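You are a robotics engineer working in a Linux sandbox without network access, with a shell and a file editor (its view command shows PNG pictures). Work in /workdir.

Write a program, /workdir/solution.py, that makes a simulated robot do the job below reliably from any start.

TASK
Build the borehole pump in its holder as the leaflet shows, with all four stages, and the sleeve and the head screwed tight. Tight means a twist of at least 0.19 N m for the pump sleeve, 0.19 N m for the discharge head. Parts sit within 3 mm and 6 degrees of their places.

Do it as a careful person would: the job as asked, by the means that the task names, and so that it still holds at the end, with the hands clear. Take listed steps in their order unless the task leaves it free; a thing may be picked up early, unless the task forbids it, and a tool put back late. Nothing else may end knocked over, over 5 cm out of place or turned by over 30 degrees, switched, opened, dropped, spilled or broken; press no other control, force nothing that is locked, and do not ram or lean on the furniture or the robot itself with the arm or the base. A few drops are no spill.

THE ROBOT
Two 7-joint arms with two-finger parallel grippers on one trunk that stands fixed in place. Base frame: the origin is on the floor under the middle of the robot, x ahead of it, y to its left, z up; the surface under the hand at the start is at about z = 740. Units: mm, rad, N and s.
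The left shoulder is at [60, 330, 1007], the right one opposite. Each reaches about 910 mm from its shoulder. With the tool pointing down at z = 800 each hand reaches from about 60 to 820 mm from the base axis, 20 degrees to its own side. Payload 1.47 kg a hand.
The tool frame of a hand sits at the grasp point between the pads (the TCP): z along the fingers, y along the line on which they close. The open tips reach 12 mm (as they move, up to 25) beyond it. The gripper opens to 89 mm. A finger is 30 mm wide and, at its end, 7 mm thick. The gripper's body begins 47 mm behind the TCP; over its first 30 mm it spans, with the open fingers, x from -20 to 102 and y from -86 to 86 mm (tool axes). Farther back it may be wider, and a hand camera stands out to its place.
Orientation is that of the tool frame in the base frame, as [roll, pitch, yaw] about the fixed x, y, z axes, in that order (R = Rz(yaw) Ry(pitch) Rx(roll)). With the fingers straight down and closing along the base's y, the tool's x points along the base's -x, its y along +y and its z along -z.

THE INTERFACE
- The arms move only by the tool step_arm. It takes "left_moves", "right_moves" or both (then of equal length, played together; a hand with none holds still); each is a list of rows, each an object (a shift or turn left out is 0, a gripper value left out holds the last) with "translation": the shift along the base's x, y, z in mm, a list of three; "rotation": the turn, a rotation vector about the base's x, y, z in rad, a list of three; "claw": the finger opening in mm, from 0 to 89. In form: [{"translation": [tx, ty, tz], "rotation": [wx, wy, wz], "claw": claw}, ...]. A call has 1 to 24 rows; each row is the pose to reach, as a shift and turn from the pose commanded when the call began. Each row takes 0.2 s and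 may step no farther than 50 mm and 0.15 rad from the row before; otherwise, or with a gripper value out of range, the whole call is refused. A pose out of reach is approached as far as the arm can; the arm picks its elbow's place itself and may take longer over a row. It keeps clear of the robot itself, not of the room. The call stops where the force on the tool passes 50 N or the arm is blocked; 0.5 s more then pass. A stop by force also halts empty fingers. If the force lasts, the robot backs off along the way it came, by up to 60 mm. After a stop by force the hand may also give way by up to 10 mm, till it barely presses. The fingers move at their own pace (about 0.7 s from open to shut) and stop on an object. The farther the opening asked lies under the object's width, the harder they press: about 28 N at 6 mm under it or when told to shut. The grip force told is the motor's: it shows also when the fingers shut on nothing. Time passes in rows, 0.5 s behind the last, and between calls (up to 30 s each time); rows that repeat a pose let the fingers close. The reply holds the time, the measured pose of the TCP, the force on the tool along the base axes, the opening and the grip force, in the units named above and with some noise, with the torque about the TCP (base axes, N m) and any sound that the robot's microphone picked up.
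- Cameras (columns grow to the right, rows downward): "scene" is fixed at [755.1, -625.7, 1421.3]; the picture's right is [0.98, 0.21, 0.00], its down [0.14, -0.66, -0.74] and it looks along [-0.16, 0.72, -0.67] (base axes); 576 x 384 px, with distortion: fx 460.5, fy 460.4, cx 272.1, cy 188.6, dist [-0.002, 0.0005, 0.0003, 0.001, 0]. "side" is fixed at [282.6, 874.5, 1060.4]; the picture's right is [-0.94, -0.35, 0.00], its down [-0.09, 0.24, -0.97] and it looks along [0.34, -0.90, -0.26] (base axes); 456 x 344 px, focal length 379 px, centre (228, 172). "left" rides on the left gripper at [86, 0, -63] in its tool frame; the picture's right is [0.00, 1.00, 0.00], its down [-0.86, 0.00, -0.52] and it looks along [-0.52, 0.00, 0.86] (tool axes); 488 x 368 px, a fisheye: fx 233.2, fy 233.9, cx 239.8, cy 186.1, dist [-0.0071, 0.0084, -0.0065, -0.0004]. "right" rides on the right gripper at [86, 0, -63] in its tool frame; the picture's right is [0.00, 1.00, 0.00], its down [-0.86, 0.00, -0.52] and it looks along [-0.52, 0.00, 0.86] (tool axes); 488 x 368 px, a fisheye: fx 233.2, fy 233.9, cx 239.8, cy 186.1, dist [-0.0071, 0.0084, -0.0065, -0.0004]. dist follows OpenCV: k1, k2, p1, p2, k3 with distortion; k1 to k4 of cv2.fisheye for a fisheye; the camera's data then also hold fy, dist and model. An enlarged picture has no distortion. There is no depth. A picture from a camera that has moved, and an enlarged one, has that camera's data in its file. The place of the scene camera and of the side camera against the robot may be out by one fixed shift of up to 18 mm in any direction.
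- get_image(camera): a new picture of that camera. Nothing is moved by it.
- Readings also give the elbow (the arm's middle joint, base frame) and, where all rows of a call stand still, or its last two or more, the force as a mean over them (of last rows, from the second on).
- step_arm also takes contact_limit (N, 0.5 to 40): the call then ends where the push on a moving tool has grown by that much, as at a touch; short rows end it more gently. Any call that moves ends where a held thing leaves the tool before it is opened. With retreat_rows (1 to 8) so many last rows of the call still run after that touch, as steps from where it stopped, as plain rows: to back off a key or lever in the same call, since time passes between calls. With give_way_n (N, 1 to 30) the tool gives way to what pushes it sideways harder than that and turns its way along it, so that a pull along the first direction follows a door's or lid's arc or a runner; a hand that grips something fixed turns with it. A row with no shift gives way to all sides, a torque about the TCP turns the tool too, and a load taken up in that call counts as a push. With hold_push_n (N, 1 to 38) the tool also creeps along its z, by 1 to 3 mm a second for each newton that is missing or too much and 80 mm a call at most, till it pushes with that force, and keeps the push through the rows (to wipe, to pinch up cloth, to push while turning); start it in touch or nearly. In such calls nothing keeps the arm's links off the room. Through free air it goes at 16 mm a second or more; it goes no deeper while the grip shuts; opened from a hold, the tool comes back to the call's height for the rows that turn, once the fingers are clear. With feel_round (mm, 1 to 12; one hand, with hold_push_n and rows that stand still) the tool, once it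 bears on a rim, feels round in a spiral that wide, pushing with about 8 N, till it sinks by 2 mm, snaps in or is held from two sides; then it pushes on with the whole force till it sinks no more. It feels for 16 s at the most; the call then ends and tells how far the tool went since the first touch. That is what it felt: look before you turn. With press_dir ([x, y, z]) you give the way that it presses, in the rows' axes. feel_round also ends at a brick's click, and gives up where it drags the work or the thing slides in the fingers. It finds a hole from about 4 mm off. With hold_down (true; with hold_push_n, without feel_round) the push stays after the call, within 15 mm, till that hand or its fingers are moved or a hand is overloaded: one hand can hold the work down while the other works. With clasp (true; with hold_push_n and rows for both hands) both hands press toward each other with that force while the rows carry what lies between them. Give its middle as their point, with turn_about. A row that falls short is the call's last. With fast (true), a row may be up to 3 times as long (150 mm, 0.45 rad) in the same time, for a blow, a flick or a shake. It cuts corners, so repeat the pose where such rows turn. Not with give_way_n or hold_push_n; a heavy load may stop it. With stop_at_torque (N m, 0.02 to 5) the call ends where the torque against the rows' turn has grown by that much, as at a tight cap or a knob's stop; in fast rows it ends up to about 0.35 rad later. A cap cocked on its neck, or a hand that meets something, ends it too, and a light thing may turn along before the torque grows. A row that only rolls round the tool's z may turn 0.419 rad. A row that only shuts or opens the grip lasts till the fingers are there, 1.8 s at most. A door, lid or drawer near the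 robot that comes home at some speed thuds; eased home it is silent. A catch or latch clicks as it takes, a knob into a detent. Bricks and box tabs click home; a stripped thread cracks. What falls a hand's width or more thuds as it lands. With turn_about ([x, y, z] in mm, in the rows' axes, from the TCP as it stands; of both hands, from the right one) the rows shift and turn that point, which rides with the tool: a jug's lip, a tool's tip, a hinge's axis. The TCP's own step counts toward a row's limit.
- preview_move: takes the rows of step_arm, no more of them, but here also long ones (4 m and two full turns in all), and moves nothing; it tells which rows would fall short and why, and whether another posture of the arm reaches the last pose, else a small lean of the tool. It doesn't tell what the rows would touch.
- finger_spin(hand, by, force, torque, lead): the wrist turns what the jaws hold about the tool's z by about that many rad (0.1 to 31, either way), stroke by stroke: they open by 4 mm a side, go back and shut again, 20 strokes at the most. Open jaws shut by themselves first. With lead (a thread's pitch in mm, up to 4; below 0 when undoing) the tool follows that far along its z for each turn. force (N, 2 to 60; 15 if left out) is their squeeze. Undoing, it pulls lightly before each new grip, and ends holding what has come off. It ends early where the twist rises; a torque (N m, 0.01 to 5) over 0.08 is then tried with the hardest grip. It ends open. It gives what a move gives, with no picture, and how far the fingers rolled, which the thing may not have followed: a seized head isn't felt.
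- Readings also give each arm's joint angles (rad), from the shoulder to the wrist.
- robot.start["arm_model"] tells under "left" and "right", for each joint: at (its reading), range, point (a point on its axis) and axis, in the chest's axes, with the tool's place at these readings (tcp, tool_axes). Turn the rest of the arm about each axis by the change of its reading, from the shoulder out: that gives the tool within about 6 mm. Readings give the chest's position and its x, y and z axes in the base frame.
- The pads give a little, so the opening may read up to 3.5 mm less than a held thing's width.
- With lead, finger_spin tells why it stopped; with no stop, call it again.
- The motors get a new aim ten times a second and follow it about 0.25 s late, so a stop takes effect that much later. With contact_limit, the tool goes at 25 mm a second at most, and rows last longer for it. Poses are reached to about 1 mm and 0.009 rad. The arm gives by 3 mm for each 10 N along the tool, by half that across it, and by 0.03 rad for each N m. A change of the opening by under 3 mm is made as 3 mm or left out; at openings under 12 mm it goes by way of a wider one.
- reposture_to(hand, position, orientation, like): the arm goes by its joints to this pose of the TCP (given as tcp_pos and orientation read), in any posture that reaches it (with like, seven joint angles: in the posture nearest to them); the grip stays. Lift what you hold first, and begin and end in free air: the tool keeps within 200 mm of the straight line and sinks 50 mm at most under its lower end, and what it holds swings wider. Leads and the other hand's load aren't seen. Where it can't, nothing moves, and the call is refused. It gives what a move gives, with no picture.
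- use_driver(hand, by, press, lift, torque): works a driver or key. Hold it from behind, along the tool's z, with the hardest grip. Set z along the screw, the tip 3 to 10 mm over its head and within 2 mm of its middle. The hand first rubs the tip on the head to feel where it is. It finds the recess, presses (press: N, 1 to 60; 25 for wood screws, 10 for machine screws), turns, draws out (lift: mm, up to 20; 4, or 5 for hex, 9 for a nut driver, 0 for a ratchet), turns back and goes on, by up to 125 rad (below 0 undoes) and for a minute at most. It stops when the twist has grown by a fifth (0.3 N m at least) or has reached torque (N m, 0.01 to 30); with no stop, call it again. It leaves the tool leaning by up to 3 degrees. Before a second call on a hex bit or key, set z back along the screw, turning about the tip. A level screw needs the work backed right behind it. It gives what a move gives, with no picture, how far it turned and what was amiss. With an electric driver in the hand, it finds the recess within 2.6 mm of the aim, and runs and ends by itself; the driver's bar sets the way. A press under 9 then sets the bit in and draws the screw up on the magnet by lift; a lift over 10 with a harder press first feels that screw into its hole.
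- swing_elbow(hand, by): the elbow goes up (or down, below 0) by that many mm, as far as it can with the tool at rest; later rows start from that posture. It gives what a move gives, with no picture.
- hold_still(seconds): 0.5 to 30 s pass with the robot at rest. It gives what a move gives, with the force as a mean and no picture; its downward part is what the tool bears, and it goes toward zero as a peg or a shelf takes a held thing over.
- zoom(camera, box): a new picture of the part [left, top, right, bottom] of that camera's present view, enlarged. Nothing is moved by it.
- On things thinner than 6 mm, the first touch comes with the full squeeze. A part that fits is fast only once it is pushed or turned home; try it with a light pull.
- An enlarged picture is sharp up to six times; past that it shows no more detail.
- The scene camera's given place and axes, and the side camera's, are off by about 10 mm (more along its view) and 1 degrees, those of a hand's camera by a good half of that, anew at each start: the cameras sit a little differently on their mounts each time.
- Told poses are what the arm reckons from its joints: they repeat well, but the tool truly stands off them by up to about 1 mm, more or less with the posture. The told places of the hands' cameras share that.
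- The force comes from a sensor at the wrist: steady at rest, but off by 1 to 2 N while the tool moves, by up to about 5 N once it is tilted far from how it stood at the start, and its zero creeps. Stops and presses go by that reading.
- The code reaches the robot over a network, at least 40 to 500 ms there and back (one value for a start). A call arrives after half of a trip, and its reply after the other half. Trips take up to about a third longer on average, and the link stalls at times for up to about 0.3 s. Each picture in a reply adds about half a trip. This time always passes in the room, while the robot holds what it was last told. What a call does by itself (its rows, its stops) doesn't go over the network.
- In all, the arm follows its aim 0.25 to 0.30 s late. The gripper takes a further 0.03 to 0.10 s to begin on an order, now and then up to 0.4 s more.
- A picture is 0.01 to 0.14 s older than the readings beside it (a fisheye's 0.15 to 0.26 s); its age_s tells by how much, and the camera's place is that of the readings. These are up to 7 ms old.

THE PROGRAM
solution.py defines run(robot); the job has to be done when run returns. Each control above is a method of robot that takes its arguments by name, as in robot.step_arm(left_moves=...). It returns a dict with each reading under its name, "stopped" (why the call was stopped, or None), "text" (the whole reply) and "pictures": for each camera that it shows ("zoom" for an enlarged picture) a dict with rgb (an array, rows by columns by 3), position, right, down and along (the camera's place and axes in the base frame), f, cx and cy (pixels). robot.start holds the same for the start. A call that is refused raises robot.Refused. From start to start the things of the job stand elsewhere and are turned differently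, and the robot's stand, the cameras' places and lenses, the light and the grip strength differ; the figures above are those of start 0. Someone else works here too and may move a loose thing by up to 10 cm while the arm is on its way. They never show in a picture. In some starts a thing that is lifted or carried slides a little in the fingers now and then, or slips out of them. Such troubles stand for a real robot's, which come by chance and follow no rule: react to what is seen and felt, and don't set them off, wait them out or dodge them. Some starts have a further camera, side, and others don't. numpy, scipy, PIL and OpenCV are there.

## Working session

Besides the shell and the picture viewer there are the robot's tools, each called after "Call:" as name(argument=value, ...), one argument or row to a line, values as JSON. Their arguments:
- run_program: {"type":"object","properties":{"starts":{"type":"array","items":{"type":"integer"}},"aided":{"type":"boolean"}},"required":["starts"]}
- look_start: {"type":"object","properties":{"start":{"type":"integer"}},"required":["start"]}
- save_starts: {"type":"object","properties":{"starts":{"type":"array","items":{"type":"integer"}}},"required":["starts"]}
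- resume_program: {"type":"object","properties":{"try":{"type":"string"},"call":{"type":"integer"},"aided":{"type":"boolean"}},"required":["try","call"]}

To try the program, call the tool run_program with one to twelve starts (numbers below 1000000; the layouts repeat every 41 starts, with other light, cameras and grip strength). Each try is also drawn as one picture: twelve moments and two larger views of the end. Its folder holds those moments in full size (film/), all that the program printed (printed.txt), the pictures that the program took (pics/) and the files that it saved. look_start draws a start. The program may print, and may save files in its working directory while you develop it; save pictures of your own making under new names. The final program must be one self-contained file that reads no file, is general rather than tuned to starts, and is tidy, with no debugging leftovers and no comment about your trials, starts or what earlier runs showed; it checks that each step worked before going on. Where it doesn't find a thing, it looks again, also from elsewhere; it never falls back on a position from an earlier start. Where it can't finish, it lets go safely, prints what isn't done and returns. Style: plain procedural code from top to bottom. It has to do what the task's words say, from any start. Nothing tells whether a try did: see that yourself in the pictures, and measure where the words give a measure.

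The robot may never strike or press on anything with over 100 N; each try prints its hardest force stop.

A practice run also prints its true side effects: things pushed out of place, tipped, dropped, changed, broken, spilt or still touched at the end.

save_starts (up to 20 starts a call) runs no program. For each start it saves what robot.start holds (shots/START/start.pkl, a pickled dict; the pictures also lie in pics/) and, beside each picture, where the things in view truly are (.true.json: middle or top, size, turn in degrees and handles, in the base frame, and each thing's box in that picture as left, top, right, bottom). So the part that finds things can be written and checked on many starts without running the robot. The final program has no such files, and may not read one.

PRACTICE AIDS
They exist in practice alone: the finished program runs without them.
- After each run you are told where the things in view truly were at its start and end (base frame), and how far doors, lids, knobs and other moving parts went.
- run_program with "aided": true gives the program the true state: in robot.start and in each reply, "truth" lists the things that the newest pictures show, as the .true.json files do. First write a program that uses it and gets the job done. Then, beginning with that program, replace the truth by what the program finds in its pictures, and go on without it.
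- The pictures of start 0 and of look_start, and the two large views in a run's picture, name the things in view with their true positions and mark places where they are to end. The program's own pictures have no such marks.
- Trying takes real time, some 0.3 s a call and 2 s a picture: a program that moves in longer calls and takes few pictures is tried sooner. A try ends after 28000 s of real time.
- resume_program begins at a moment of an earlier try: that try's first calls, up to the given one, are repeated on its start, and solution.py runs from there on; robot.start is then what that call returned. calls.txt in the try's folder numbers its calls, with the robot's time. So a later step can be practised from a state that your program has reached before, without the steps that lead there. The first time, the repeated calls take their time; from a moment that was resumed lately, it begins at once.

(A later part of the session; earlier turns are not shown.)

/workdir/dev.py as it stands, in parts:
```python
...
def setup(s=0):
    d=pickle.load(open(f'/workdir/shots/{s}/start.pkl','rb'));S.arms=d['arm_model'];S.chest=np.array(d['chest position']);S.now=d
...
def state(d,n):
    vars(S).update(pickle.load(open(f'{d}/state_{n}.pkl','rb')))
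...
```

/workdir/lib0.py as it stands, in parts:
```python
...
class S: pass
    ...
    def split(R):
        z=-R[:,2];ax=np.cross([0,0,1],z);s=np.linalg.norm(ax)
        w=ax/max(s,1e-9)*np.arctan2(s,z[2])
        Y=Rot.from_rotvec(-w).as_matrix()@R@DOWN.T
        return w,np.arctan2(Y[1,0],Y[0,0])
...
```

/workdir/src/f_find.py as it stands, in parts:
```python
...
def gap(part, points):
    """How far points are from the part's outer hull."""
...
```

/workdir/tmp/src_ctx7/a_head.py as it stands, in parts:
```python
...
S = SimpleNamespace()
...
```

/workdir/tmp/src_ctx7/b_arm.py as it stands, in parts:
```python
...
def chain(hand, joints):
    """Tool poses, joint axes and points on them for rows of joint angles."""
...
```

Call:
run_program(
  starts=[237,238,239,240,241,242,243,244,245,228],
  aided=true,
)

```text
start 237: the program ran to its end; ended at 848 s after 466 calls; force stops 0; side effects: none; picture: runs/052_start237/film.png
truly, at the start (base frame, mm): inlet body middle [597.0, 207.0, 813.0], turned 179.0 degrees; inlet screen middle [648.0, 111.0, 752.0], turned 179.0 degrees; stage impeller middle [645.0, 369.0, 749.0], turned -141.0 degrees; stage diffuser middle [608.0, -69.0, 750.0], turned 122.0 degrees; stage impeller middle [681.0, 294.0, 749.0], turned -65.0 degrees; stage diffuser middle [475.0, -58.0, 750.0], turned -180.0 degrees; stage impeller middle [476.0, 43.0, 749.0], turned -167.0 degrees; stage diffuser middle [668.0, -178.0, 750.0], turned 132.0 degrees; stage impeller middle [564.0, 312.0, 749.0], turned -65.0 degrees; stage diffuser middle [563.0, -253.0, 750.0], turned 146.0 degrees; bearing spider middle [457.0, 245.0, 748.0], turned 177.0 degrees; flanged shaft bush middle [495.0, 302.0, 752.0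], turned 131.0 degrees; valve seat middle [521.0, -139.0, 749.0], turned 154.0 degrees; valve poppet middle [891.0, -103.0, 754.0], turned -116.0 degrees; pump sleeve middle [405.0, -289.0, 769.0], turned -3.0 degrees; discharge head middle [706.0, 11.0, 762.0], turned -143.0 degrees
truly, at the end (base frame, mm): inlet body middle [570.0, 80.0, 821.0], turned 88.0 degrees; inlet screen middle [570.0, 80.0, 770.0], turned 147.0 degrees; stage impeller middle [570.0, 80.0, 843.0], turned -32.0 degrees; stage diffuser middle [570.0, 80.0, 804.0], turned -138.0 degrees; stage impeller middle [570.0, 80.0, 823.0], turned 30.0 degrees; stage diffuser middle [570.0, 80.0, 844.0], turned -75.0 degrees; stage impeller middle [570.0, 81.0, 803.0], turned 151.0 degrees; stage diffuser middle [570.0, 80.0, 864.0], turned -108.0 degrees; stage impeller middle [570.0, 80.0, 863.0], turned 29.0 degrees; stage diffuser middle [571.0, 80.0, 824.0], turned -80.0 degrees; bearing spider middle [570.0, 80.0, 882.0], turned -139.0 degrees; flanged shaft bush middle [570.0, 80.0, 886.0], turned -142.0 degrees; valve seat middle [570.0, 80.0, 899.0], turned -103.0 degrees; valve poppet middle [571.0, 80.0, 915.0], turned -128.0 degrees; pump sleeve middle [570.0, 80.0, 850.0], turned -30.0 degrees; discharge head middle [570.0, 80.0, 932.0], turned -85.0 degrees
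The pump is built, with the sleeve and the head screwed tight.

start 238: the program ran to its end; ended at 1108 s after 541 calls; force stops 0; side effects: none; picture: runs/052_start238/film.png
truly, at the start (base frame, mm): inlet body middle [684.0, 174.0, 813.0], turned -124.0 degrees; inlet screen middle [600.0, 289.0, 752.0], turned -124.0 degrees; stage impeller middle [720.0, 377.0, 749.0], turned 111.0 degrees; stage diffuser middle [502.0, -169.0, 750.0], turned -45.0 degrees; stage impeller middle [486.0, 94.0, 749.0], turned 171.0 degrees; stage diffuser middle [588.0, -174.0, 750.0], turned 6.0 degrees; stage impeller middle [578.0, 187.0, 749.0], turned -154.0 degrees; stage diffuser middle [512.0, -75.0, 750.0], turned 94.0 degrees; stage impeller middle [467.0, 438.0, 749.0], turned 82.0 degrees; stage diffuser middle [474.0, 191.0, 750.0], turned -18.0 degrees; bearing spider middle [585.0, 414.0, 748.0], turned 128.0 degrees; flanged shaft bush middle [514.0, 317.0, 752.0], turned -90.0 degrees; valve seat middle [612.0, -72.0, 749.0], turned 75.0 degrees; valve poppet middle [654.0, 85.0, 754.0], turned -51.0 degrees; pump sleeve middle [780.0, -115.0, 769.0], turned 27.0 degrees; discharge head middle [604.0, -285.0, 762.0], turned 69.0 degrees
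truly, at the end (base frame, mm): inlet body middle [570.0, 79.0, 821.0], turned -88.0 degrees; inlet screen middle [570.0, 80.0, 770.0], turned -20.0 degrees; stage impeller middle [570.0, 79.0, 843.0], turned -150.0 degrees; stage diffuser middle [570.0, 79.0, 824.0], turned 2.0 degrees; stage impeller middle [570.0, 79.0, 803.0], turned 153.0 degrees; stage diffuser middle [571.0, 79.0, 864.0], turned 119.0 degrees; stage impeller middle [570.0, 79.0, 823.0], turned 90.0 degrees; stage diffuser middle [570.0, 79.0, 804.0], turned -161.0 degrees; stage impeller middle [570.0, 79.0, 863.0], turned 92.0 degrees; stage diffuser middle [570.0, 80.0, 844.0], turned 75.0 degrees; bearing spider middle [570.0, 79.0, 882.0], turned -170.0 degrees; flanged shaft bush middle [570.0, 79.0, 886.0], turned -26.0 degrees; valve seat middle [570.0, 79.0, 899.0], turned -175.0 degrees; valve poppet middle [570.0, 79.0, 915.0], turned -125.0 degrees; pump sleeve middle [570.0, 79.0, 850.0], turned -160.0 degrees; discharge head middle [570.0, 79.0, 932.0], turned -155.0 degrees
Trying again: the body slipped out of the fingers.
Trying again: the diffuser was not gripped.
Trying again: the diffuser slipped out of the fingers.
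The pump is built, with the sleeve and the head screwed tight.

start 239: the program ran to its end; ended at 898 s after 472 calls; force stops 0; side effects: none; picture: runs/052_start239/film.png
truly, at the start (base frame, mm): inlet body middle [721.0, 158.0, 813.0], turned 3.0 degrees; inlet screen middle [442.0, -104.0, 752.0], turned -170.0 degrees; stage impeller middle [643.0, -32.0, 749.0], turned -176.0 degrees; stage diffuser middle [540.0, -164.0, 750.0], turned 23.0 degrees; stage impeller middle [354.0, 104.0, 749.0], turned 123.0 degrees; stage diffuser middle [554.0, -260.0, 750.0], turned 44.0 degrees; stage impeller middle [389.0, 17.0, 749.0], turned 147.0 degrees; stage diffuser middle [429.0, -249.0, 750.0], turned 107.0 degrees; stage impeller middle [724.0, 13.0, 749.0], turned 85.0 degrees; stage diffuser middle [883.0, -161.0, 750.0], turned 11.0 degrees; bearing spider middle [601.0, 120.0, 748.0], turned 143.0 degrees; flanged shaft bush middle [521.0, 318.0, 752.0], turned 39.0 degrees; valve seat middle [666.0, -142.0, 749.0], turned 8.0 degrees; valve poppet middle [618.0, -331.0, 754.0], turned 62.0 degrees; pump sleeve middle [754.0, -146.0, 769.0], turned -6.0 degrees; discharge head middle [347.0, -159.0, 762.0], turned -76.0 degrees
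truly, at the end (base frame, mm): inlet body middle [570.0, -20.0, 821.0], turned -91.0 degrees; inlet screen middle [570.0, -21.0, 770.0], turned -175.0 degrees; stage impeller middle [570.0, -20.0, 803.0], turned 150.0 degrees; stage diffuser middle [570.0, -20.0, 824.0], turned 125.0 degrees; stage impeller middle [570.0, -21.0, 823.0], turned -151.0 degrees; stage diffuser middle [570.0, -21.0, 804.0], turned 166.0 degrees; stage impeller middle [570.0, -20.0, 843.0], turned -156.0 degrees; stage diffuser middle [570.0, -20.0, 844.0], turned 93.0 degrees; stage impeller middle [570.0, -20.0, 863.0], turned 89.0 degrees; stage diffuser middle [570.0, -20.0, 864.0], turned 68.0 degrees; bearing spider middle [570.0, -20.0, 882.0], turned -133.0 degrees; flanged shaft bush middle [570.0, -20.0, 886.0], turned 91.0 degrees; valve seat middle [569.0, -20.0, 899.0], turned 97.0 degrees; valve poppet middle [569.0, -20.0, 915.0], turned 176.0 degrees; pump sleeve middle [570.0, -20.0, 850.0], turned 38.0 degrees; discharge head middle [570.0, -20.0, 932.0], turned -127.0 degrees
The pump is built, with the sleeve and the head screwed tight.

start 240: the program ran to its end; ended at 1034 s after 486 calls; force stops 0; side effects: none; picture: runs/052_start240/film.png
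truly, at the start (base frame, mm): inlet body middle [593.0, -157.0, 813.0], turned 62.0 degrees; inlet screen middle [686.0, 346.0, 752.0], turned -152.0 degrees; stage impeller middle [542.0, 232.0, 749.0], turned 78.0 degrees; stage diffuser middle [749.0, 170.0, 750.0], turned -141.0 degrees; stage impeller middle [742.0, 434.0, 749.0], turned 178.0 degrees; stage diffuser middle [431.0, -200.0, 750.0], turned -162.0 degrees; stage impeller middle [436.0, -38.0, 749.0], turned 137.0 degrees; stage diffuser middle [627.0, 134.0, 750.0], turned -118.0 degrees; stage impeller middle [761.0, 65.0, 749.0], turned -87.0 degrees; stage diffuser middle [541.0, -385.0, 750.0], turned 75.0 degrees; bearing spider middle [519.0, 351.0, 748.0], turned -71.0 degrees; flanged shaft bush middle [509.0, 80.0, 752.0], turned 120.0 degrees; valve seat middle [546.0, -31.0, 749.0], turned 51.0 degrees; valve poppet middle [565.0, -239.0, 754.0], turned -132.0 degrees; pump sleeve middle [753.0, -199.0, 769.0], turned 155.0 degrees; discharge head middle [878.0, -133.0, 762.0], turned -174.0 degrees
truly, at the end (base frame, mm): inlet body middle [620.0, 30.0, 821.0], turned 91.0 degrees; inlet screen middle [620.0, 31.0, 770.0], turned 72.0 degrees; stage impeller middle [620.0, 30.0, 803.0], turned 146.0 degrees; stage diffuser middle [620.0, 31.0, 864.0], turned -63.0 degrees; stage impeller middle [620.0, 31.0, 823.0], turned -89.0 degrees; stage diffuser middle [620.0, 31.0, 844.0], turned 100.0 degrees; stage impeller middle [620.0, 31.0, 843.0], turned -148.0 degrees; stage diffuser middle [620.0, 30.0, 804.0], turned 122.0 degrees; stage impeller middle [620.0, 31.0, 863.0], turned -28.0 degrees; stage diffuser middle [619.0, 31.0, 824.0], turned -150.0 degrees; bearing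 spider middle [620.0, 31.0, 882.0], turned -8.0 degrees; flanged shaft bush middle [620.0, 31.0, 886.0], turned -143.0 degrees; valve seat middle [620.0, 31.0, 899.0], turned 20.0 degrees; valve poppet middle [620.0, 31.0, 915.0], turned -6.0 degrees; pump sleeve middle [620.0, 30.0, 850.0], turned -37.0 degrees; discharge head middle [620.0, 30.0, 932.0], turned -129.0 degrees
Trying again: the diffuser was not gripped.
The pump is built, with the sleeve and the head screwed tight.

start 241: the program ran to its end; ended at 893 s after 487 calls; force stops 0; side effects: none; picture: runs/052_start241/film.png
truly, at the start (base frame, mm): inlet body middle [560.0, 187.0, 813.0], turned -98.0 degrees; inlet screen middle [680.0, 168.0, 752.0], turned -62.0 degrees; stage impeller middle [578.0, 460.0, 749.0], turned -113.0 degrees; stage diffuser middle [720.0, -121.0, 750.0], turned -5.0 degrees; stage impeller middle [684.0, 404.0, 749.0], turned -97.0 degrees; stage diffuser middle [457.0, -52.0, 750.0], turned -57.0 degrees; stage impeller middle [677.0, -16.0, 749.0], turned -60.0 degrees; stage diffuser middle [383.0, 147.0, 750.0], turned 13.0 degrees; stage impeller middle [438.0, 232.0, 749.0], turned 25.0 degrees; stage diffuser middle [472.0, 60.0, 750.0], turned -165.0 degrees; bearing spider middle [324.0, 254.0, 748.0], turned 29.0 degrees; flanged shaft bush middle [587.0, 276.0, 752.0], turned -30.0 degrees; valve seat middle [598.0, -112.0, 749.0], turned 3.0 degrees; valve poppet middle [682.0, -283.0, 754.0], turned -136.0 degrees; pump sleeve middle [441.0, -335.0, 769.0], turned -42.0 degrees; discharge head middle [587.0, -27.0, 762.0], turned 6.0 degrees
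truly, at the end (base frame, mm): inlet body middle [570.0, 79.0, 821.0], turned -90.0 degrees; inlet screen middle [570.0, 79.0, 770.0], turned 180.0 degrees; stage impeller middle [570.0, 79.0, 803.0], turned -89.0 degrees; stage diffuser middle [570.0, 79.0, 824.0], turned -19.0 degrees; stage impeller middle [570.0, 79.0, 823.0], turned -33.0 degrees; stage diffuser middle [570.0, 79.0, 844.0], turned 42.0 degrees; stage impeller middle [570.0, 79.0, 863.0], turned -31.0 degrees; stage diffuser middle [570.0, 80.0, 864.0], turned 103.0 degrees; stage impeller middle [570.0, 79.0, 843.0], turned 93.0 degrees; stage diffuser middle [569.0, 79.0, 804.0], turned -63.0 degrees; bearing spider middle [570.0, 79.0, 882.0], turned 89.0 degrees; flanged shaft bush middle [570.0, 80.0, 886.0], turned 38.0 degrees; valve seat middle [570.0, 80.0, 899.0], turned 123.0 degrees; valve poppet middle [570.0, 79.0, 915.0], turned 2.0 degrees; pump sleeve middle [570.0, 79.0, 850.0], turned -29.0 degrees; discharge head middle [570.0, 79.0, 932.0], turned 65.0 degrees
Trying again: the impeller was not gripped.
The pump is built, with the sleeve and the head screwed tight.

start 242: the program ran to its end; ended at 860 s after 468 calls; force stops 0; side effects: none; picture: runs/052_start242/film.png
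truly, at the start (base frame, mm): inlet body middle [639.0, 97.0, 813.0], turned 99.0 degrees; inlet screen middle [344.0, 247.0, 752.0], turned 85.0 degrees; stage impeller middle [458.0, 94.0, 749.0], turned 63.0 degrees; stage diffuser middle [682.0, -17.0, 750.0], turned 28.0 degrees; stage impeller middle [372.0, 112.0, 749.0], turned 80.0 degrees; stage diffuser middle [782.0, -104.0, 750.0], turned 46.0 degrees; stage impeller middle [705.0, 212.0, 749.0], turned 132.0 degrees; stage diffuser middle [494.0, -14.0, 750.0], turned -148.0 degrees; stage impeller middle [541.0, 222.0, 749.0], turned -121.0 degrees; stage diffuser middle [806.0, -206.0, 750.0], turned 113.0 degrees; bearing spider middle [676.0, 361.0, 748.0], turned 56.0 degrees; flanged shaft bush middle [412.0, 32.0, 752.0], turned 34.0 degrees; valve seat middle [636.0, -238.0, 749.0], turned 101.0 degrees; valve poppet middle [479.0, -237.0, 754.0], turned 26.0 degrees; pump sleeve middle [610.0, -127.0, 769.0], turned -82.0 degrees; discharge head middle [396.0, -37.0, 762.0], turned 175.0 degrees
truly, at the end (base frame, mm): inlet body middle [570.0, 30.0, 821.0], turned 91.0 degrees; inlet screen middle [570.0, 30.0, 770.0], turned 99.0 degrees; stage impeller middle [570.0, 30.0, 803.0], turned 151.0 degrees; stage diffuser middle [570.0, 29.0, 824.0], turned -61.0 degrees; stage impeller middle [569.0, 30.0, 863.0], turned 152.0 degrees; stage diffuser middle [570.0, 29.0, 864.0], turned 76.0 degrees; stage impeller middle [570.0, 30.0, 823.0], turned -149.0 degrees; stage diffuser middle [570.0, 30.0, 804.0], turned -170.0 degrees; stage impeller middle [570.0, 30.0, 843.0], turned -29.0 degrees; stage diffuser middle [571.0, 30.0, 844.0], turned 142.0 degrees; bearing spider middle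 [570.0, 29.0, 882.0], turned 117.0 degrees; flanged shaft bush middle [569.0, 29.0, 886.0], turned 135.0 degrees; valve seat middle [570.0, 29.0, 899.0], turned -141.0 degrees; valve poppet middle [570.0, 29.0, 915.0], turned 145.0 degrees; pump sleeve middle [570.0, 30.0, 850.0], turned -28.0 degrees; discharge head middle [570.0, 30.0, 932.0], turned -63.0 degrees
The pump is built, with the sleeve and the head screwed tight.

start 243: the program ran to its end; ended at 851 s after 460 calls; force stops 0; side effects: none; picture: runs/052_start243/film.png
truly, at the start (base frame, mm): inlet body middle [473.0, 254.0, 813.0], turned 141.0 degrees; inlet screen middle [474.0, 141.0, 752.0], turned -96.0 degrees; stage impeller middle [392.0, -98.0, 749.0], turned 159.0 degrees; stage diffuser middle [488.0, -406.0, 750.0], turned -18.0 degrees; stage impeller middle [562.0, 81.0, 749.0], turned 90.0 degrees; stage diffuser middle [794.0, -151.0, 750.0], turned -140.0 degrees; stage impeller middle [676.0, 214.0, 749.0], turned 54.0 degrees; stage diffuser middle [554.0, -117.0, 750.0], turned -95.0 degrees; stage impeller middle [568.0, 140.0, 749.0], turned 11.0 degrees; stage diffuser middle [645.0, -26.0, 750.0], turned 21.0 degrees; bearing spider middle [712.0, 54.0, 748.0], turned -79.0 degrees; flanged shaft bush middle [603.0, 400.0, 752.0], turned -46.0 degrees; valve seat middle [753.0, -367.0, 749.0], turned -17.0 degrees; valve poppet middle [487.0, -186.0, 754.0], turned 120.0 degrees; pump sleeve middle [694.0, -239.0, 769.0], turned 88.0 degrees; discharge head middle [612.0, -406.0, 762.0], turned 71.0 degrees
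truly, at the end (base frame, mm): inlet body middle [570.0, -21.0, 821.0], turned 88.0 degrees; inlet screen middle [570.0, -21.0, 770.0], turned 145.0 degrees; stage impeller middle [570.0, -21.0, 863.0], turned -92.0 degrees; stage diffuser middle [571.0, -20.0, 844.0], turned 115.0 degrees; stage impeller middle [570.0, -21.0, 803.0], turned 28.0 degrees; stage diffuser middle [571.0, -21.0, 864.0], turned -126.0 degrees; stage impeller middle [570.0, -21.0, 823.0], turned 149.0 degrees; stage diffuser middle [571.0, -21.0, 824.0], turned -34.0 degrees; stage impeller middle [570.0, -21.0, 843.0], turned 88.0 degrees; stage diffuser middle [570.0, -21.0, 804.0], turned -9.0 degrees; bearing spider middle [571.0, -21.0, 882.0], turned -21.0 degrees; flanged shaft bush middle [570.0, -21.0, 886.0], turned 11.0 degrees; valve seat middle [570.0, -21.0, 899.0], turned 117.0 degrees; valve poppet middle [570.0, -21.0, 915.0], turned -136.0 degrees; pump sleeve middle [570.0, -21.0, 850.0], turned 28.0 degrees; discharge head middle [570.0, -21.0, 932.0], turned -157.0 degrees
The pump is built, with the sleeve and the head screwed tight.

start 244: the program ran to its end; ended at 876 s after 467 calls; force stops 0; side effects: none; picture: runs/052_start244/film.png
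truly, at the start (base frame, mm): inlet body middle [386.0, 114.0, 813.0], turned -1.0 degrees; inlet screen middle [464.0, 274.0, 752.0], turned -81.0 degrees; stage impeller middle [319.0, 286.0, 749.0], turned 176.0 degrees; stage diffuser middle [717.0, 74.0, 750.0], turned -83.0 degrees; stage impeller middle [449.0, 404.0, 749.0], turned 120.0 degrees; stage diffuser middle [639.0, -195.0, 750.0], turned 171.0 degrees; stage impeller middle [608.0, 394.0, 749.0], turned 73.0 degrees; stage diffuser middle [792.0, -43.0, 750.0], turned 93.0 degrees; stage impeller middle [333.0, 466.0, 749.0], turned -59.0 degrees; stage diffuser middle [477.0, 106.0, 750.0], turned -45.0 degrees; bearing spider middle [577.0, 520.0, 748.0], turned 135.0 degrees; flanged shaft bush middle [686.0, 194.0, 752.0], turned -40.0 degrees; valve seat middle [404.0, -260.0, 749.0], turned 160.0 degrees; valve poppet middle [505.0, -236.0, 754.0], turned 24.0 degrees; pump sleeve middle [529.0, 7.0, 769.0], turned -73.0 degrees; discharge head middle [469.0, -102.0, 762.0], turned 116.0 degrees
truly, at the end (base frame, mm): inlet body middle [570.0, 130.0, 821.0], turned -90.0 degrees; inlet screen middle [571.0, 130.0, 770.0], turned 43.0 degrees; stage impeller middle [570.0, 130.0, 863.0], turned -150.0 degrees; stage diffuser middle [570.0, 131.0, 824.0], turned -113.0 degrees; stage impeller middle [570.0, 131.0, 823.0], turned 150.0 degrees; stage diffuser middle [570.0, 131.0, 844.0], turned -84.0 degrees; stage impeller middle [570.0, 131.0, 803.0], turned 150.0 degrees; stage diffuser middle [569.0, 130.0, 864.0], turned 153.0 degrees; stage impeller middle [570.0, 130.0, 843.0], turned -89.0 degrees; stage diffuser middle [570.0, 131.0, 804.0], turned -28.0 degrees; bearing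 spider middle [569.0, 130.0, 882.0], turned -164.0 degrees; flanged shaft bush middle [569.0, 130.0, 886.0], turned 53.0 degrees; valve seat middle [569.0, 130.0, 899.0], turned -80.0 degrees; valve poppet middle [569.0, 131.0, 915.0], turned 129.0 degrees; pump sleeve middle [570.0, 130.0, 850.0], turned -15.0 degrees; discharge head middle [570.0, 130.0, 932.0], turned -125.0 degrees
The pump is built, with the sleeve and the head screwed tight.

start 245: the program ran to its end; ended at 1380 s after 900 calls; force stops 0; side effects: none; picture: runs/052_start245/film.png
truly, at the start (base frame, mm): inlet body middle [659.0, 158.0, 813.0], turned 165.0 degrees; inlet screen middle [658.0, 483.0, 752.0], turned 78.0 degrees; stage impeller middle [648.0, 259.0, 749.0], turned -113.0 degrees; stage diffuser middle [369.0, 172.0, 750.0], turned 62.0 degrees; stage impeller middle [479.0, 139.0, 749.0], turned -26.0 degrees; stage diffuser middle [331.0, 6.0, 750.0], turned -72.0 degrees; stage impeller middle [777.0, 112.0, 749.0], turned -99.0 degrees; stage diffuser middle [637.0, 58.0, 750.0], turned -28.0 degrees; stage impeller middle [386.0, 550.0, 749.0], turned 178.0 degrees; stage diffuser middle [627.0, -208.0, 750.0], turned -96.0 degrees; bearing spider middle [402.0, 276.0, 748.0], turned -171.0 degrees; flanged shaft bush middle [532.0, 317.0, 752.0], turned 42.0 degrees; valve seat middle [550.0, -115.0, 749.0], turned -112.0 degrees; valve poppet middle [472.0, -73.0, 754.0], turned 73.0 degrees; pump sleeve middle [764.0, -52.0, 769.0], turned 118.0 degrees; discharge head middle [456.0, 32.0, 762.0], turned 70.0 degrees
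truly, at the end (base frame, mm): inlet body middle [609.0, 246.0, 775.0], turned 166.0 degrees; inlet screen middle [586.0, 202.0, 784.0], turned -104.0 degrees; stage impeller middle [614.0, 256.0, 772.0], turned 130.0 degrees; stage diffuser middle [626.0, 280.0, 767.0], turned 150.0 degrees; stage impeller middle [603.0, 235.0, 777.0], turned -45.0 degrees; stage diffuser middle [616.0, 260.0, 770.0], turned -153.0 degrees; stage impeller middle [636.0, 301.0, 764.0], turned 155.0 degrees; stage diffuser middle [602.0, 233.0, 778.0], turned 174.0 degrees; stage impeller middle [625.0, 279.0, 768.0], turned 130.0 degrees; stage diffuser middle [634.0, 298.0, 765.0], turned -33.0 degrees; bearing spider middle [647.0, 316.0, 764.0], turned -24.0 degrees; flanged shaft bush middle [649.0, 321.0, 763.0], turned 157.0 degrees; valve seat middle [657.0, 335.0, 764.0], turned -35.0 degrees; valve poppet middle [771.0, 458.0, 751.0], turned -177.0 degrees; pump sleeve middle [390.0, 300.0, 808.0], turned -54.0 degrees; discharge head middle [456.0, 32.0, 762.0], turned 70.0 degrees
the holder is not seen clearly
Trying again: the sleeve does not go onto its seat.
Trying again: the sleeve does not go onto its seat.
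Trying again: the sleeve does not go onto its seat.
Trying again: the sleeve does not go onto its seat.
Trying again: the sleeve does not go onto its seat.
Trying again: the sleeve does not go onto its seat.
Stopped: the sleeve could not be built in. Not done: sleeve, head

start 228: the program ran to its end; ended at 864 s after 460 calls; force stops 0; side effects: none; picture: runs/052_start228/film.png
truly, at the start (base frame, mm): inlet body middle [558.0, 187.0, 813.0], turned -179.0 degrees; inlet screen middle [530.0, 345.0, 752.0], turned -73.0 degrees; stage impeller middle [645.0, 289.0, 749.0], turned 140.0 degrees; stage diffuser middle [716.0, -77.0, 750.0], turned -7.0 degrees; stage impeller middle [528.0, 47.0, 749.0], turned 163.0 degrees; stage diffuser middle [724.0, 47.0, 750.0], turned 140.0 degrees; stage impeller middle [484.0, -94.0, 749.0], turned 180.0 degrees; stage diffuser middle [624.0, -302.0, 750.0], turned 0.0 degrees; stage impeller middle [724.0, 254.0, 749.0], turned -158.0 degrees; stage diffuser middle [753.0, -168.0, 750.0], turned 128.0 degrees; bearing spider middle [654.0, 409.0, 748.0], turned -177.0 degrees; flanged shaft bush middle [412.0, 220.0, 752.0], turned 67.0 degrees; valve seat middle [658.0, -181.0, 749.0], turned 174.0 degrees; valve poppet middle [837.0, -49.0, 754.0], turned -26.0 degrees; pump sleeve middle [357.0, -79.0, 769.0], turned 4.0 degrees; discharge head middle [572.0, -99.0, 762.0], turned 98.0 degrees
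truly, at the end (base frame, mm): inlet body middle [620.0, 30.0, 821.0], turned -90.0 degrees; inlet screen middle [620.0, 30.0, 770.0], turned 140.0 degrees; stage impeller middle [620.0, 30.0, 823.0], turned -149.0 degrees; stage diffuser middle [620.0, 30.0, 844.0], turned -80.0 degrees; stage impeller middle [620.0, 30.0, 803.0], turned 150.0 degrees; stage diffuser middle [621.0, 30.0, 804.0], turned -161.0 degrees; stage impeller middle [620.0, 30.0, 863.0], turned -92.0 degrees; stage diffuser middle [620.0, 30.0, 824.0], turned 114.0 degrees; stage impeller middle [620.0, 30.0, 843.0], turned -91.0 degrees; stage diffuser middle [620.0, 30.0, 864.0], turned -143.0 degrees; bearing spider middle [620.0, 30.0, 882.0], turned -105.0 degrees; flanged shaft bush middle [620.0, 30.0, 886.0], turned 24.0 degrees; valve seat middle [620.0, 30.0, 899.0], turned -79.0 degrees; valve poppet middle [620.0, 31.0, 915.0], turned -31.0 degrees; pump sleeve middle [620.0, 30.0, 850.0], turned 136.0 degrees; discharge head middle [620.0, 30.0, 932.0], turned -159.0 degrees
The pump is built, with the sleeve and the head screwed tight.
```

```bash
cd /workdir; d=runs/052_start245; grep -n "" $d/notes.txt | grep -v "stray\|\[('" | cut -c1-160 | (head -5; echo ...; grep -A32 "grip seat") | head -60; grep -h "lower screen\|grip screen\|seated screen\|held screen\|TRUTH screen" runs/052*/notes.txt | cut -c1-120
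```

```text
1:52 mount right [ 3.28 -1.23 -4.99  0.24  1.6   0.04] [571.12 179.72 740.  ] [0.93 0.83 0.86 0.91 0.97]
2:76 mount left [ 0.16  2.01  3.84  0.55 -0.21  0.24] [570.34 178.46 740.  ] [0.96 0.9  0.9  0.89 0.67]
3:129 mount right [ 2.95 -1.42 -5.3   0.18  1.74  0.13] [571.02 179.57 740.  ] [0.93 0.78 0.82 0.91 0.98]
4:156 mount left [-0.35  1.95  3.7   0.49 -0.1   0.3 ] [570.34 178.76 740.  ] [0.95 0.84 0.89 0.87 0.73]
6:177 locate body 0.77 0.76 [-0.03 -0.26  0.  ]
...
151 grip screen 57.2 [0.35 0.24 0.4 ] 35.64
163 held screen [0.21 0.11 0.15 0.  ] [ 1.22 -0.12 -0.67 -0.  ] [0.75 0.83]
163 TRUTH screen [-0.9  -0.1   0.28] tilt 0 0.4 yaw 12.71
171 lower screen False 0.06 [ 0.1  -0.03  0.06] [-0.2, -0.4, -0.4]
177 seated screen 3.0 0.81 0.81 0.66
136 grip screen 58.0 [-0.48 -0.65  0.6 ] 0.19
143 held screen [-0.34  0.94 -0.    0.  ] [ 0.39  0.88 -1.23 -0.  ] [0.86 0.86]
143 TRUTH screen [0.76 0.76 0.  ] tilt 0 0.08 yaw 1.03
149 lower screen False 0.5 [0.21 0.27 0.5 ] [0.2, 0.1, -0.3]
153 seated screen 4.0 0.59 0.55 0.5
234 grip screen 57.5 [ 0.68  0.27 -0.1 ] 35.58
245 held screen [ 0.02 -0.44  0.02  0.  ] [ 1.02 -0.36 -0.56 -0.  ] [0.8  0.87]
245 TRUTH screen [0.13 0.21 0.09] tilt 0 0.11 yaw 4.69
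254 lower screen False 0.65 [-0.98  0.11  0.65] [0.0, -0.3, 1.0]
260 seated screen 1.0 0.69 0.69 0.61
157 grip screen 57.6 [-0.68  0.06 -0.4 ] 35.81
164 held screen [-0.95 -0.38 -0.68  0.  ] [ 0.98 -0.26 -1.65 -0.  ] [0.59 0.9 ]
164 TRUTH screen [ 1.37  0.21 -0.1 ] tilt 0 0.05 yaw -9.45
171 lower screen False 0.47 [-0.07 -0.53  0.47] [-0.5, 0.2, 0.2]
176 seated screen 3.0 0.77 0.77 0.65
182 grip screen 57.1 [-0.16  0.54  0.5 ] 35.81
193 held screen [-0.01  0.02 -0.01  0.  ] [ 1.3  -0.03 -0.75 -0.  ] [0.73 0.84]
193 TRUTH screen [-0.16  0.17  0.11] tilt 0 0.18 yaw -27.32
201 lower screen False 0.97 [0.13 0.54 0.97] [-0.3, 0.6, -0.1]
207 seated screen 3.0 0.79 0.79 0.65
148 grip screen 57.5 [ 0.28  0.55 -0.23] 48.82
159 held screen [0.34 0.88 0.39 0.  ] [ 2.74  1.58 -1.13 -0.  ] [0.46 0.86]
159 TRUTH screen [-0.41  0.58 -1.04] tilt 0 0.45 yaw 1.96
168 lower screen False 0.61 [-0.18  0.47  0.61] [-1.8, 0.5, -0.5]
173 seated screen 3.0 0.62 0.62 0.53
147 grip screen 57.6 [-0.08 -0.37 -0.6 ] 25.1
154 held screen [0.49 0.32 0.23 0.  ] [ 1.41  0.35 -0.9  -0.01] [0.65 0.77]
154 TRUTH screen [-0.54  0.71 -0.8 ] tilt 0 0.0 yaw -25.1
161 lower screen False -0.04 [-0.07 -0.24 -0.04] [0.8, 0.3, -0.4]
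166 seated screen 4.0 0.79 0.77 0.7
151 grip screen 58.0 [ 0.24 -0.07  0.4 ] 35.81
161 held screen [-1.11  1.8  -0.8   0.  ] [ 0.22  1.83 -1.5  -0.  ] [0.78 0.9 ]
161 TRUTH screen [ 1.22  1.93 -0.32] tilt 0 0.33 yaw -23.98
169 lower screen False 0.56 [0.22 0.2  0.56] [0.1, -0.2, -0.2]
174 seated screen 1.0 0.77 0.77 0.63
151 grip screen 57.2 [0.97 0.09 0.6 ] 35.52
162 held screen [-0.86 -1.11 -0.61  0.  ] [ 0.26 -1.16 -1.27 -0.  ] [0.82 0.88]
162 TRUTH screen [-0.03 -0.96 -0.1 ] tilt 0 0.09 yaw 20.39
169 lower screen False -0.17 [ 0.24  0.27 -0.17] [0.2, 0.1, -0.6]
174 seated screen 3.0 0.78 0.77 0.62
220 grip screen 56.8 [0.46 0.76 0.7 ] 35.41
226 held screen [-0.41 -0.9  -0.29  0.  ] [ 0.82 -1.12 -1.22  0.  ] [0.67 0.84]
226 TRUTH screen [-0.49 -0.05 -0.09] tilt 0 0.12 yaw -18.76
233 lower screen False 0.42 [0.1  0.2  0.42] [0.1, 0.3, -0.3]
238 seated screen 4.0 0.76 0.74 0.61
```

View /workdir/runs/052_start245/film.png

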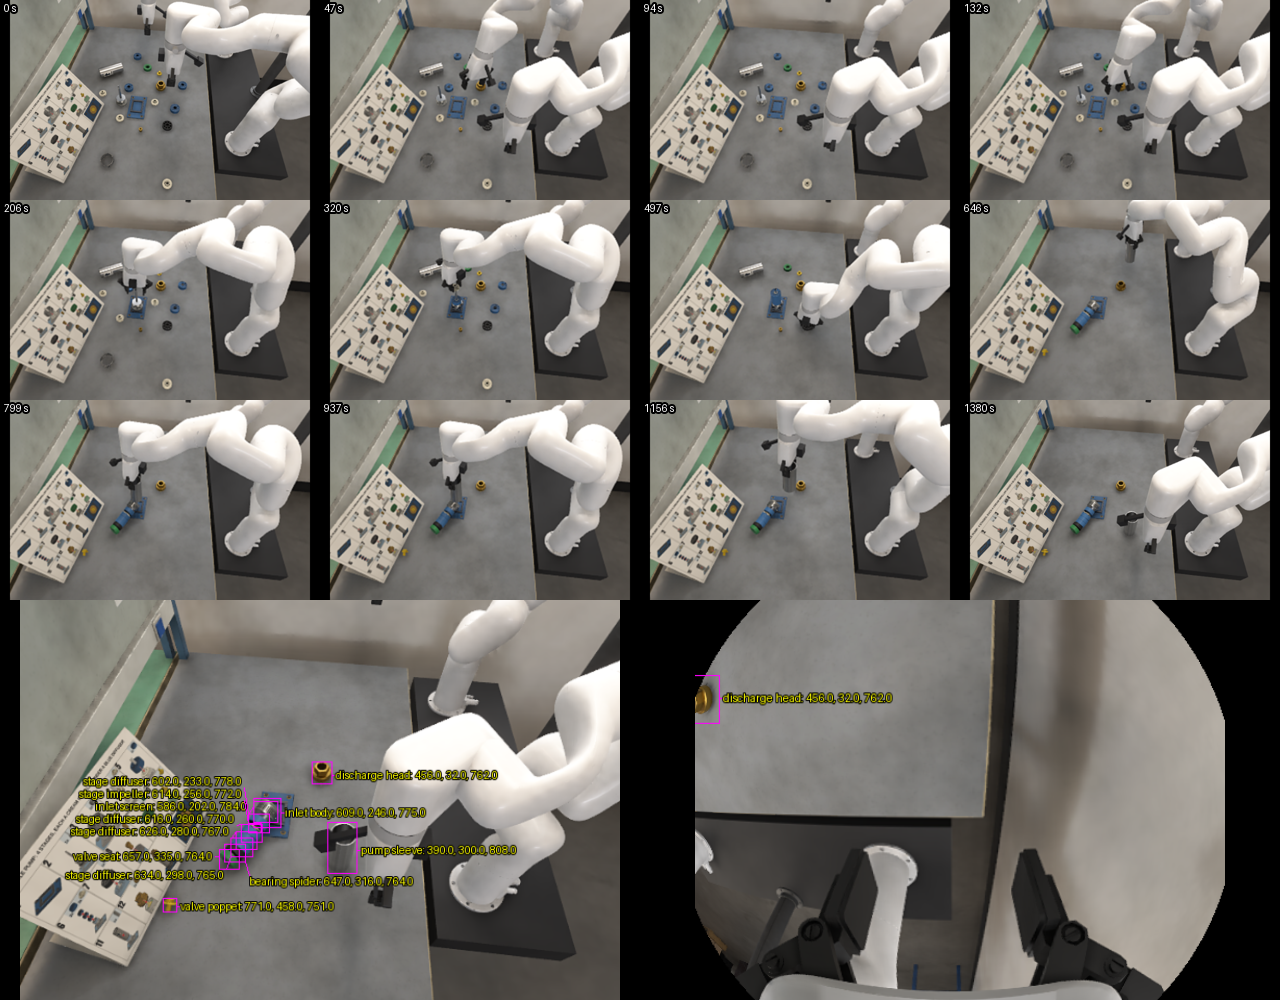

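```bash
cd /workdir; d=runs/052_start245; awk '$1>540 && $1<700' $d/notes.txt | cut -c1-160; awk '$2>585 && $2<660' $d/trace.txt | grep -v hold | cut -c1-190
```

```text
545 locate seat 0.91 0.93 [-0.97 -0.71  0.  ]
551 grip seat 50.4 [ 0.17 -0.09  1.17] 0.3
559 held seat [-0.21 -0.52 -0.    0.  ] [ 0.2  -0.52 -0.45  0.  ] [0.9 0.9]
559 TRUTH seat [ 0.1  -0.41  0.2 ] tilt 0 0.13 yaw -7.62
559 axis tip [0.48 0.54] 0.99
563 lower seat False 0.9 [-0.08  0.16  0.9 ] [0.2, 0.3, -0.5]
567 seated seat 1.0 0.91 0.91 0.42
567 plan (0.0, 'left')
573 locate poppet 0.92 0.93 [-0.45 -0.31  0.  ]
578 grip poppet 11.6 [-0.05 -0.89  0.42] 0.24
586 held poppet [-1.06 -0.83 -0.01  0.  ] [-0.7  -0.81  0.16 -0.02] [0.76 0.76]
586 TRUTH poppet [-0.13  0.27 -0.6 ] tilt 0 0.16 yaw -13.62
586 axis seat [-0.01  0.59] 0.95 [0.39 0.17]
590 lower poppet False 0.6 [0.06 0.33 0.6 ] [0.0, 0.4, -0.5]
594 seated poppet 0.0 0.9 0.9 0.39
601 locate sleeve 0.61 0.63 [ 0.28 -1.69  0.01]
601 label 0.07
601 across sleeve 2.8 left 3.14 1.4 True
608 locate sleeve 0.62 0.6 [ 0.32 -0.88  0.  ]
614 grip sleeve 56.8 [ 1.09 -0.82  3.98] 37.41
615 put sleeve 1.07 [ 420. -150.  740.]
629 plan (0.49603142984105264, 'left')
639 locate sleeve 0.74 0.7 [-3.17  1.82  0.  ]
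644 grip sleeve 57.2 [ 0.25 -0.3   0.59] 0.09
652 held sleeve [ 0.44  0.54 -0.    0.  ] [ 0.59  0.47  1.52 -0.  ] [0.67 0.66]
652 TRUTH sleeve [-0.52  0.68 -0.4 ] tilt 0 0.29 yaw 24.84
652 axis poppet [ 1.56 -4.31] 0.33 [0.39 0.17]
662 lower sleeve True 27.2 [ 0.38 -0.21 27.2 ] [0.1, 0.4, -2.4]
666 held sleeve [-0.02 -0.08 -0.    0.  ] [ 0.44 -0.17  1.74 -0.01] [0.67 0.66]
666 TRUTH sleeve [ 0.74  0.12 -0.6 ] tilt 0 0.23 yaw 24.72
666 axis poppet [ 0.81 -3.48] 0.3 [0.39 0.17]
674 lower sleeve True 27.2 [ 0.68 -0.23 27.2 ] [0.3, 0.3, -2.6]
678 held sleeve [-0.54  0.03 -0.    0.  ] [ 1.24  0.08  0.69 -0.02] [0.68 0.66]
678 TRUTH sleeve [ 0.73 -0.24 -0.4 ] tilt 0 0.21 yaw 24.84
678 axis poppet [-0.46 -4.31] 0.23 [0.39 0.17]
686 lower sleeve True 27.2 [-0.26 -0.12 27.2 ] [0.2, 0.4, -2.5]
690 held sleeve [-0.04 -0.25 -0.    0.  ] [ 0.78 -0.35  1.54 -0.01] [0.66 0.64]
690 TRUTH sleeve [ 0.16 -0.35 -0.5 ] tilt 1 0.26 yaw 25.24
690 axis poppet [ 2.04 -4.06] 0.32 [0.39 0.17]
699 lower sleeve True 27.3 [-0.23  0.14 27.3 ] [0.2, 0.3, -2.3]
433 585.1 step l [502.5, 197.1, 959.5] [3.14, -0.004, -0.257] 11.6 [0.0, 0.5, -0.6] [0.407, -0.017, -0.115, 2.086, 0.0, 1.072, 0.035] ["left joints allow a turn about the tool's z of: [2.967
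436 587.6 step l [572.5, 178.8, 958.3] [3.137, 0.004, -0.267] 11.6 [0.1, 0.6, -0.7] [0.387, 0.223, -0.113, 1.787, 0.033, 1.134, -0.005] ["left joints allow a turn about the tool's z of: [3.1
437 588.6 step l [572.0, 178.7, 960.6] [3.14, -0.005, -0.258] 11.6 [0.0, 0.5, -0.5] [0.391, 0.215, -0.115, 1.794, 0.03, 1.127, 0.009] ["left joints allow a turn about the tool's z of: [3.142
438 590.2 step l [572.0, 179.0, 942.9] [3.131, -0.006, -0.258] 11.6 [0.0, 0.4, -0.5] [0.386, 0.229, -0.112, 1.829, 0.04, 1.08, 0.0] ["left joints allow a turn about the tool's z of: [3.142, 
439 591.4 step l [572.0, 179.0, 942.9] [3.131, -0.005, -0.267] 22.4 [-0.2, 0.4, -0.2] [0.386, 0.229, -0.112, 1.829, 0.04, 1.08, -0.009] ["left joints allow a turn about the tool's z of: [3.1
440 592.6 step l [571.6, 179.6, 1002.8] [3.131, -0.005, -0.267] 22.8 [0.1, 0.4, -0.6] [0.38, 0.19, -0.11, 1.707, 0.031, 1.241, -0.003] ["left joints allow a turn about the tool's z of: [3.14
441 593.6 step l [569.9, 179.9, 1023.4] [3.131, -0.003, -0.267] 70.0 [-0.1, 0.6, -0.3] [0.379, 0.182, -0.108, 1.658, 0.03, 1.3, -0.002] ["left joints allow a turn about the tool's z of: [3.1
444 598.6 repo l [748.8, 77.7, 1009.4] [2.873, 0.118, 1.491] 70.0 [-0.1, 0.3, -0.5] [0.344, 0.77, -0.009, 0.902, 0.054, 1.18, 1.831] []
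445 600.1 step l [748.5, 77.2, 893.9] [2.864, 0.131, 1.489] 88.8 [0.0, 0.4, -0.4] [0.344, 0.782, -0.007, 1.216, 0.075, 0.843, 1.806] ["left joints allow a turn about the tool's z of: [5.236,
448 603.6 step l [748.7, 77.4, 1006.6] [2.862, 0.129, 1.489] 88.8 [0.0, 0.3, -0.3] [0.347, 0.749, -0.019, 0.948, 0.07, 1.141, 1.822] ["left joints allow a turn about the tool's z of: [5.061,
449 605.9 repo l [723.7, -4.3, 1020.5] [2.503, 0.138, 0.41] 88.8 [0.1, 0.3, -0.6] [0.307, 0.731, 0.028, 1.03, 0.6, 1.087, 0.574] []
450 607.7 step l [723.2, -4.0, 847.0] [2.506, 0.14, 0.405] 72.0 [0.0, 0.1, -0.5] [0.284, 0.878, 0.098, 1.251, 0.695, 0.773, 0.337] ["left joints allow a turn about the tool's z of: [4.014, -
453 610.1 step l [728.7, -26.7, 819.4] [2.506, 0.138, 0.405] 72.0 [0.2, 0.4, -0.3] [0.318, 0.977, 0.103, 1.161, 0.686, 0.747, 0.358] ["left joints allow a turn about the tool's z of: [4.014,
454 612.7 step l [735.0, -52.3, 783.8] [2.506, 0.138, 0.405] 72.0 [0.1, 0.2, -0.4] [0.356, 1.115, 0.103, 1.018, 0.668, 0.733, 0.391] ["left joints allow a turn about the tool's z of: [4.014,
455 614.1 step l [735.8, -53.3, 787.4] [2.501, 0.136, 0.405] 56.8 [1.1, -0.7, 3.3] [0.354, 1.112, 0.105, 1.018, 0.67, 0.731, 0.389] ["left joints allow a turn about the tool's z of: [4.014, 
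456 615.3 step l [734.6, -51.6, 843.1] [2.511, 0.138, 0.407] 56.8 [0.1, 0.1, -3.9] [0.36, 1.009, 0.082, 1.042, 0.641, 0.805, 0.456] ["left joints allow a turn about the tool's z of: [4.014, 
457 617.4 step l [707.6, -37.1, 1026.8] [2.51, 0.136, 0.407] 56.8 [0.1, -0.3, -3.7] [0.353, 0.714, 0.047, 1.045, 0.565, 1.058, 0.632] ["left joints allow a turn about the tool's z of: [4.014
458 621.4 repo l [431.9, -132.8, 1022.2] [-3.133, -1.403, -2.37] 56.8 [0.1, 0.3, -3.8] [0.442, 0.653, 0.042, 1.442, 1.241, 1.742, -2.147] []
459 623.2 step l [432.4, -133.5, 843.7] [-3.123, -1.398, -2.38] 56.8 [0.1, 0.3, -3.9] [0.461, 0.965, 0.031, 1.396, 1.21, 1.644, -2.402] ["left joints allow a turn about the tool's z of: [0.6
460 626.7 step l [432.0, -133.6, 784.9] [-3.129, -1.4, -2.374] 56.8 [0.4, 0.5, -2.9] [0.452, 1.107, 0.049, 1.316, 1.192, 1.614, -2.454] ["left joints allow a turn about the tool's z of: [0.5
461 627.9 step l [432.0, -133.6, 784.9] [-3.128, -1.4, -2.377] 67.6 [0.3, 0.5, -0.7] [0.452, 1.107, 0.049, 1.318, 1.192, 1.614, -2.454] ["left joints allow a turn about the tool's z of: [0.5
462 629.3 step l [488.1, -78.1, 798.7] [-3.126, -1.4, -2.379] 67.6 [0.0, 0.2, -0.4] [0.34, 1.176, 0.026, 1.14, 1.122, 1.749, -2.393] ["left joints allow a turn about the tool's z of: [0.698,
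463 631.5 step l [487.9, -78.2, 1019.9] [-3.126, -1.398, -2.379] 67.6 [0.1, 0.3, -0.2] [0.305, 0.773, 0.059, 1.25, 1.173, 1.864, -2.114] ["left joints allow a turn about the tool's z of: [0.
464 636.6 repo l [419.6, -150.9, 998.7] [3.14, 0.0, 0.784] 67.6 [-0.3, 0.2, -0.3] [0.937, 0.443, -0.012, 1.361, 0.005, 1.335, 1.709] []
465 637.9 step l [420.2, -150.5, 947.9] [3.14, 0.0, 0.784] 71.6 [0.1, 0.6, -0.3] [0.935, 0.459, -0.01, 1.484, 0.005, 1.199, 1.709] ["left joints allow a turn about the tool's z of: [5.061, -
468 640.2 step l [416.4, -147.7, 912.5] [3.141, 0.0, 0.784] 71.6 [0.0, 0.3, -0.3] [0.935, 0.469, -0.009, 1.569, 0.003, 1.103, 1.71] ["left joints allow a turn about the tool's z of: [5.236, 
469 642.8 step l [417.0, -149.0, 868.6] [3.142, 0.0, 0.792] 71.6 [0.1, 0.4, -0.3] [0.937, 0.522, -0.007, 1.62, 0.005, 1.002, 1.719] ["left joints allow a turn about the tool's z of: [5.236, 
470 644.6 step l [417.0, -148.9, 868.8] [3.14, 0.0, 0.792] 57.2 [-0.2, 0.9, -0.2] [0.937, 0.518, -0.007, 1.623, 0.005, 0.998, 1.719] ["left joints allow a turn about the tool's z of: [5.236,
471 645.8 step l [417.0, -148.7, 928.2] [-3.14, 0.0, 0.792] 57.2 [-0.1, 0.4, -3.4] [0.935, 0.461, -0.007, 1.536, 0.003, 1.145, 1.721] ["left joints allow a turn about the tool's z of: [5.061
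472 647.8 step l [417.0, -149.5, 1108.3] [3.142, 0.0, 0.792] 57.2 [0.3, 0.5, -3.5] [0.93, 0.522, 0.0, 0.922, 0.0, 1.698, 1.723] ["left joints allow a turn about the tool's z of: [5.061, -1.3
473 650.5 repo l [502.3, 196.1, 1108.3] [-3.14, -0.002, -0.25] 57.2 [0.0, 0.5, -3.4] [0.414, -0.047, -0.115, 1.689, -0.007, 1.497, 0.051] []
474 651.7 step l [502.1, 195.4, 1067.3] [3.14, 0.005, -0.258] 57.2 [-0.1, 0.5, -3.5] [0.41, -0.054, -0.112, 1.813, -0.005, 1.388, 0.042] ["left joints allow a turn about the tool's z of: [2.
477 654.2 step l [570.7, 179.5, 1067.5] [3.135, -0.003, -0.249] 57.2 [0.3, 0.4, -3.7] [0.298, 0.185, -0.017, 1.527, 0.009, 1.426, 0.031] ["left joints allow a turn about the tool's z of: [3.
478 655.2 step l [569.5, 179.2, 1068.5] [-3.14, 0.0, -0.26] 57.2 [0.1, 0.5, -3.8] [0.304, 0.185, -0.016, 1.524, 0.002, 1.433, 0.028] ["left joints allow a turn about the tool's z of: [3.142,
```

```bash
cd /workdir; cat > t28.py <<'EOF'
from dev import *
import re,ast,sys
setup(245%41)
d='runs/052_start245'
fs=sorted(glob.glob(d+'/state_*.pkl'),key=lambda f:int(f.split('_')[-1][:-4]))
n=[int(f.split('_')[-1][:-4]) for f in fs];state(d,max(k for k in n if k<447))
print(np.array(S.arms['left']['point']).round(),np.array(S.arms['left']['axis']).round(2),S.arms['left']['at'],S.arms['left']['tcp'])
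for l in open(d+'/trace.txt'):
    w=l.split()
    if 443<int(w[0])<466 and w[3]=='l':
        L=[ast.literal_eval(x) for x in re.findall(r'\[[-0-9., ]+\]',l)[:4]]
        j=np.array([L[3]]);tcp,rot,ax,pt=chain('left',j)
        seg=np.linspace(pt[0,4],pt[0,3],20);seg2=np.linspace(pt[0,5],pt[0,4],5);seg3=np.linspace(tcp[0],pt[0,5],10)
        print(w[0],w[2],pt[0,3].round(),pt[0,4].round(),pt[0,5].round(),pt[0,6].round(),[round(min(gap(p,s).min() for p in S.stack)) for s in (seg,seg2,seg3)])
EOF
python3 t28.py
```

```text
[[ 60. 330.   0.]
 [ 60. 330.   0.]
 [-26. 397. 272.]
 [ 20. 379. 291.]
 [343. 242. 290.]
 [343. 242. 290.]
 [412. 210. 193.]] [[ 0.    0.   -1.  ]
 [ 0.61  0.79  0.  ]
 [ 0.29 -0.23 -0.93]
 [ 0.39  0.92 -0.1 ]
 [-0.89  0.4   0.22]
 [ 0.41  0.91 -0.  ]
 [-0.    0.    1.  ]] [0.65869, -0.38101, -0.27541, 2.16421, -0.10367, 1.346, -2.7173] [412.1, 210.3, 43.0]
444 repo [ 288.  249. 1181.] [ 617.  133. 1223.] [ 617.  133. 1223.] [ 710.   97. 1152.] [286, 300, 207]
445 step [ 290.  248. 1178.] [ 614.  134. 1107.] [ 614.  134. 1107.] [ 709.   99. 1036.] [186, 187, 141]
448 step [ 284.  250. 1186.] [ 614.  135. 1220.] [ 614.  135. 1220.] [ 709.   99. 1150.] [285, 296, 206]
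449 repo [ 283.  258. 1190.] [ 616.  145. 1202.] [ 616.  145. 1202.] [ 703.   84. 1140.] [271, 277, 230]
450 step [ 307.  253. 1154.] [ 616.  132. 1039.] [ 616.  132. 1039.] [704.  85. 967.] [125, 126, 119]
453 step [ 317.  240. 1128.] [ 621.  109. 1010.] [ 621.  109. 1010.] [709.  61. 939.] [108, 115, 114]
454 step [ 326.  225. 1089.] [627.  86. 973.] [627.  86. 973.] [715.  36. 903.] [90, 107, 107]
455 step [ 326.  226. 1090.] [627.  87. 975.] [627.  87. 975.] [716.  36. 906.] [91, 108, 108]
456 step [ 317.  229. 1119.] [ 627.   90. 1030.] [ 627.   90. 1030.] [714.  36. 962.] [131, 142, 142]
457 step [ 276.  248. 1194.] [ 601.  115. 1206.] [ 601.  115. 1206.] [ 688.   51. 1147.] [279, 285, 245]
458 repo [ 258.  234. 1208.] [ 555.   78. 1104.] [ 555.   78. 1104.] [ 536.  -29. 1047.] [200, 200, 200]
459 step [ 302.  208. 1131.] [562.  68. 942.] [562.  68. 942.] [538. -29. 870.] [92, 93, 93]
460 step [ 316.  203. 1091.] [564.  65. 885.] [564.  65. 885.] [537. -29. 810.] [78, 88, 88]
461 step [ 316.  203. 1091.] [564.  66. 884.] [564.  66. 884.] [537. -29. 810.] [78, 88, 88]
462 step [ 334.  232. 1071.] [618. 124. 896.] [618. 124. 896.] [593.  26. 825.] [21, 48, 48]
463 step [ 290.  254. 1180.] [ 611.  135. 1101.] [ 611.  135. 1101.] [ 593.   26. 1045.] [180, 180, 176]
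464 repo [ 163.  191. 1249.] [ 374.  -90. 1245.] [ 374.  -90. 1245.] [ 420. -151. 1149.] [446, 455, 349]
465 step [ 166.  188. 1247.] [ 374.  -89. 1194.] [ 374.  -89. 1194.] [ 420. -150. 1097.] [417, 420, 339]
```

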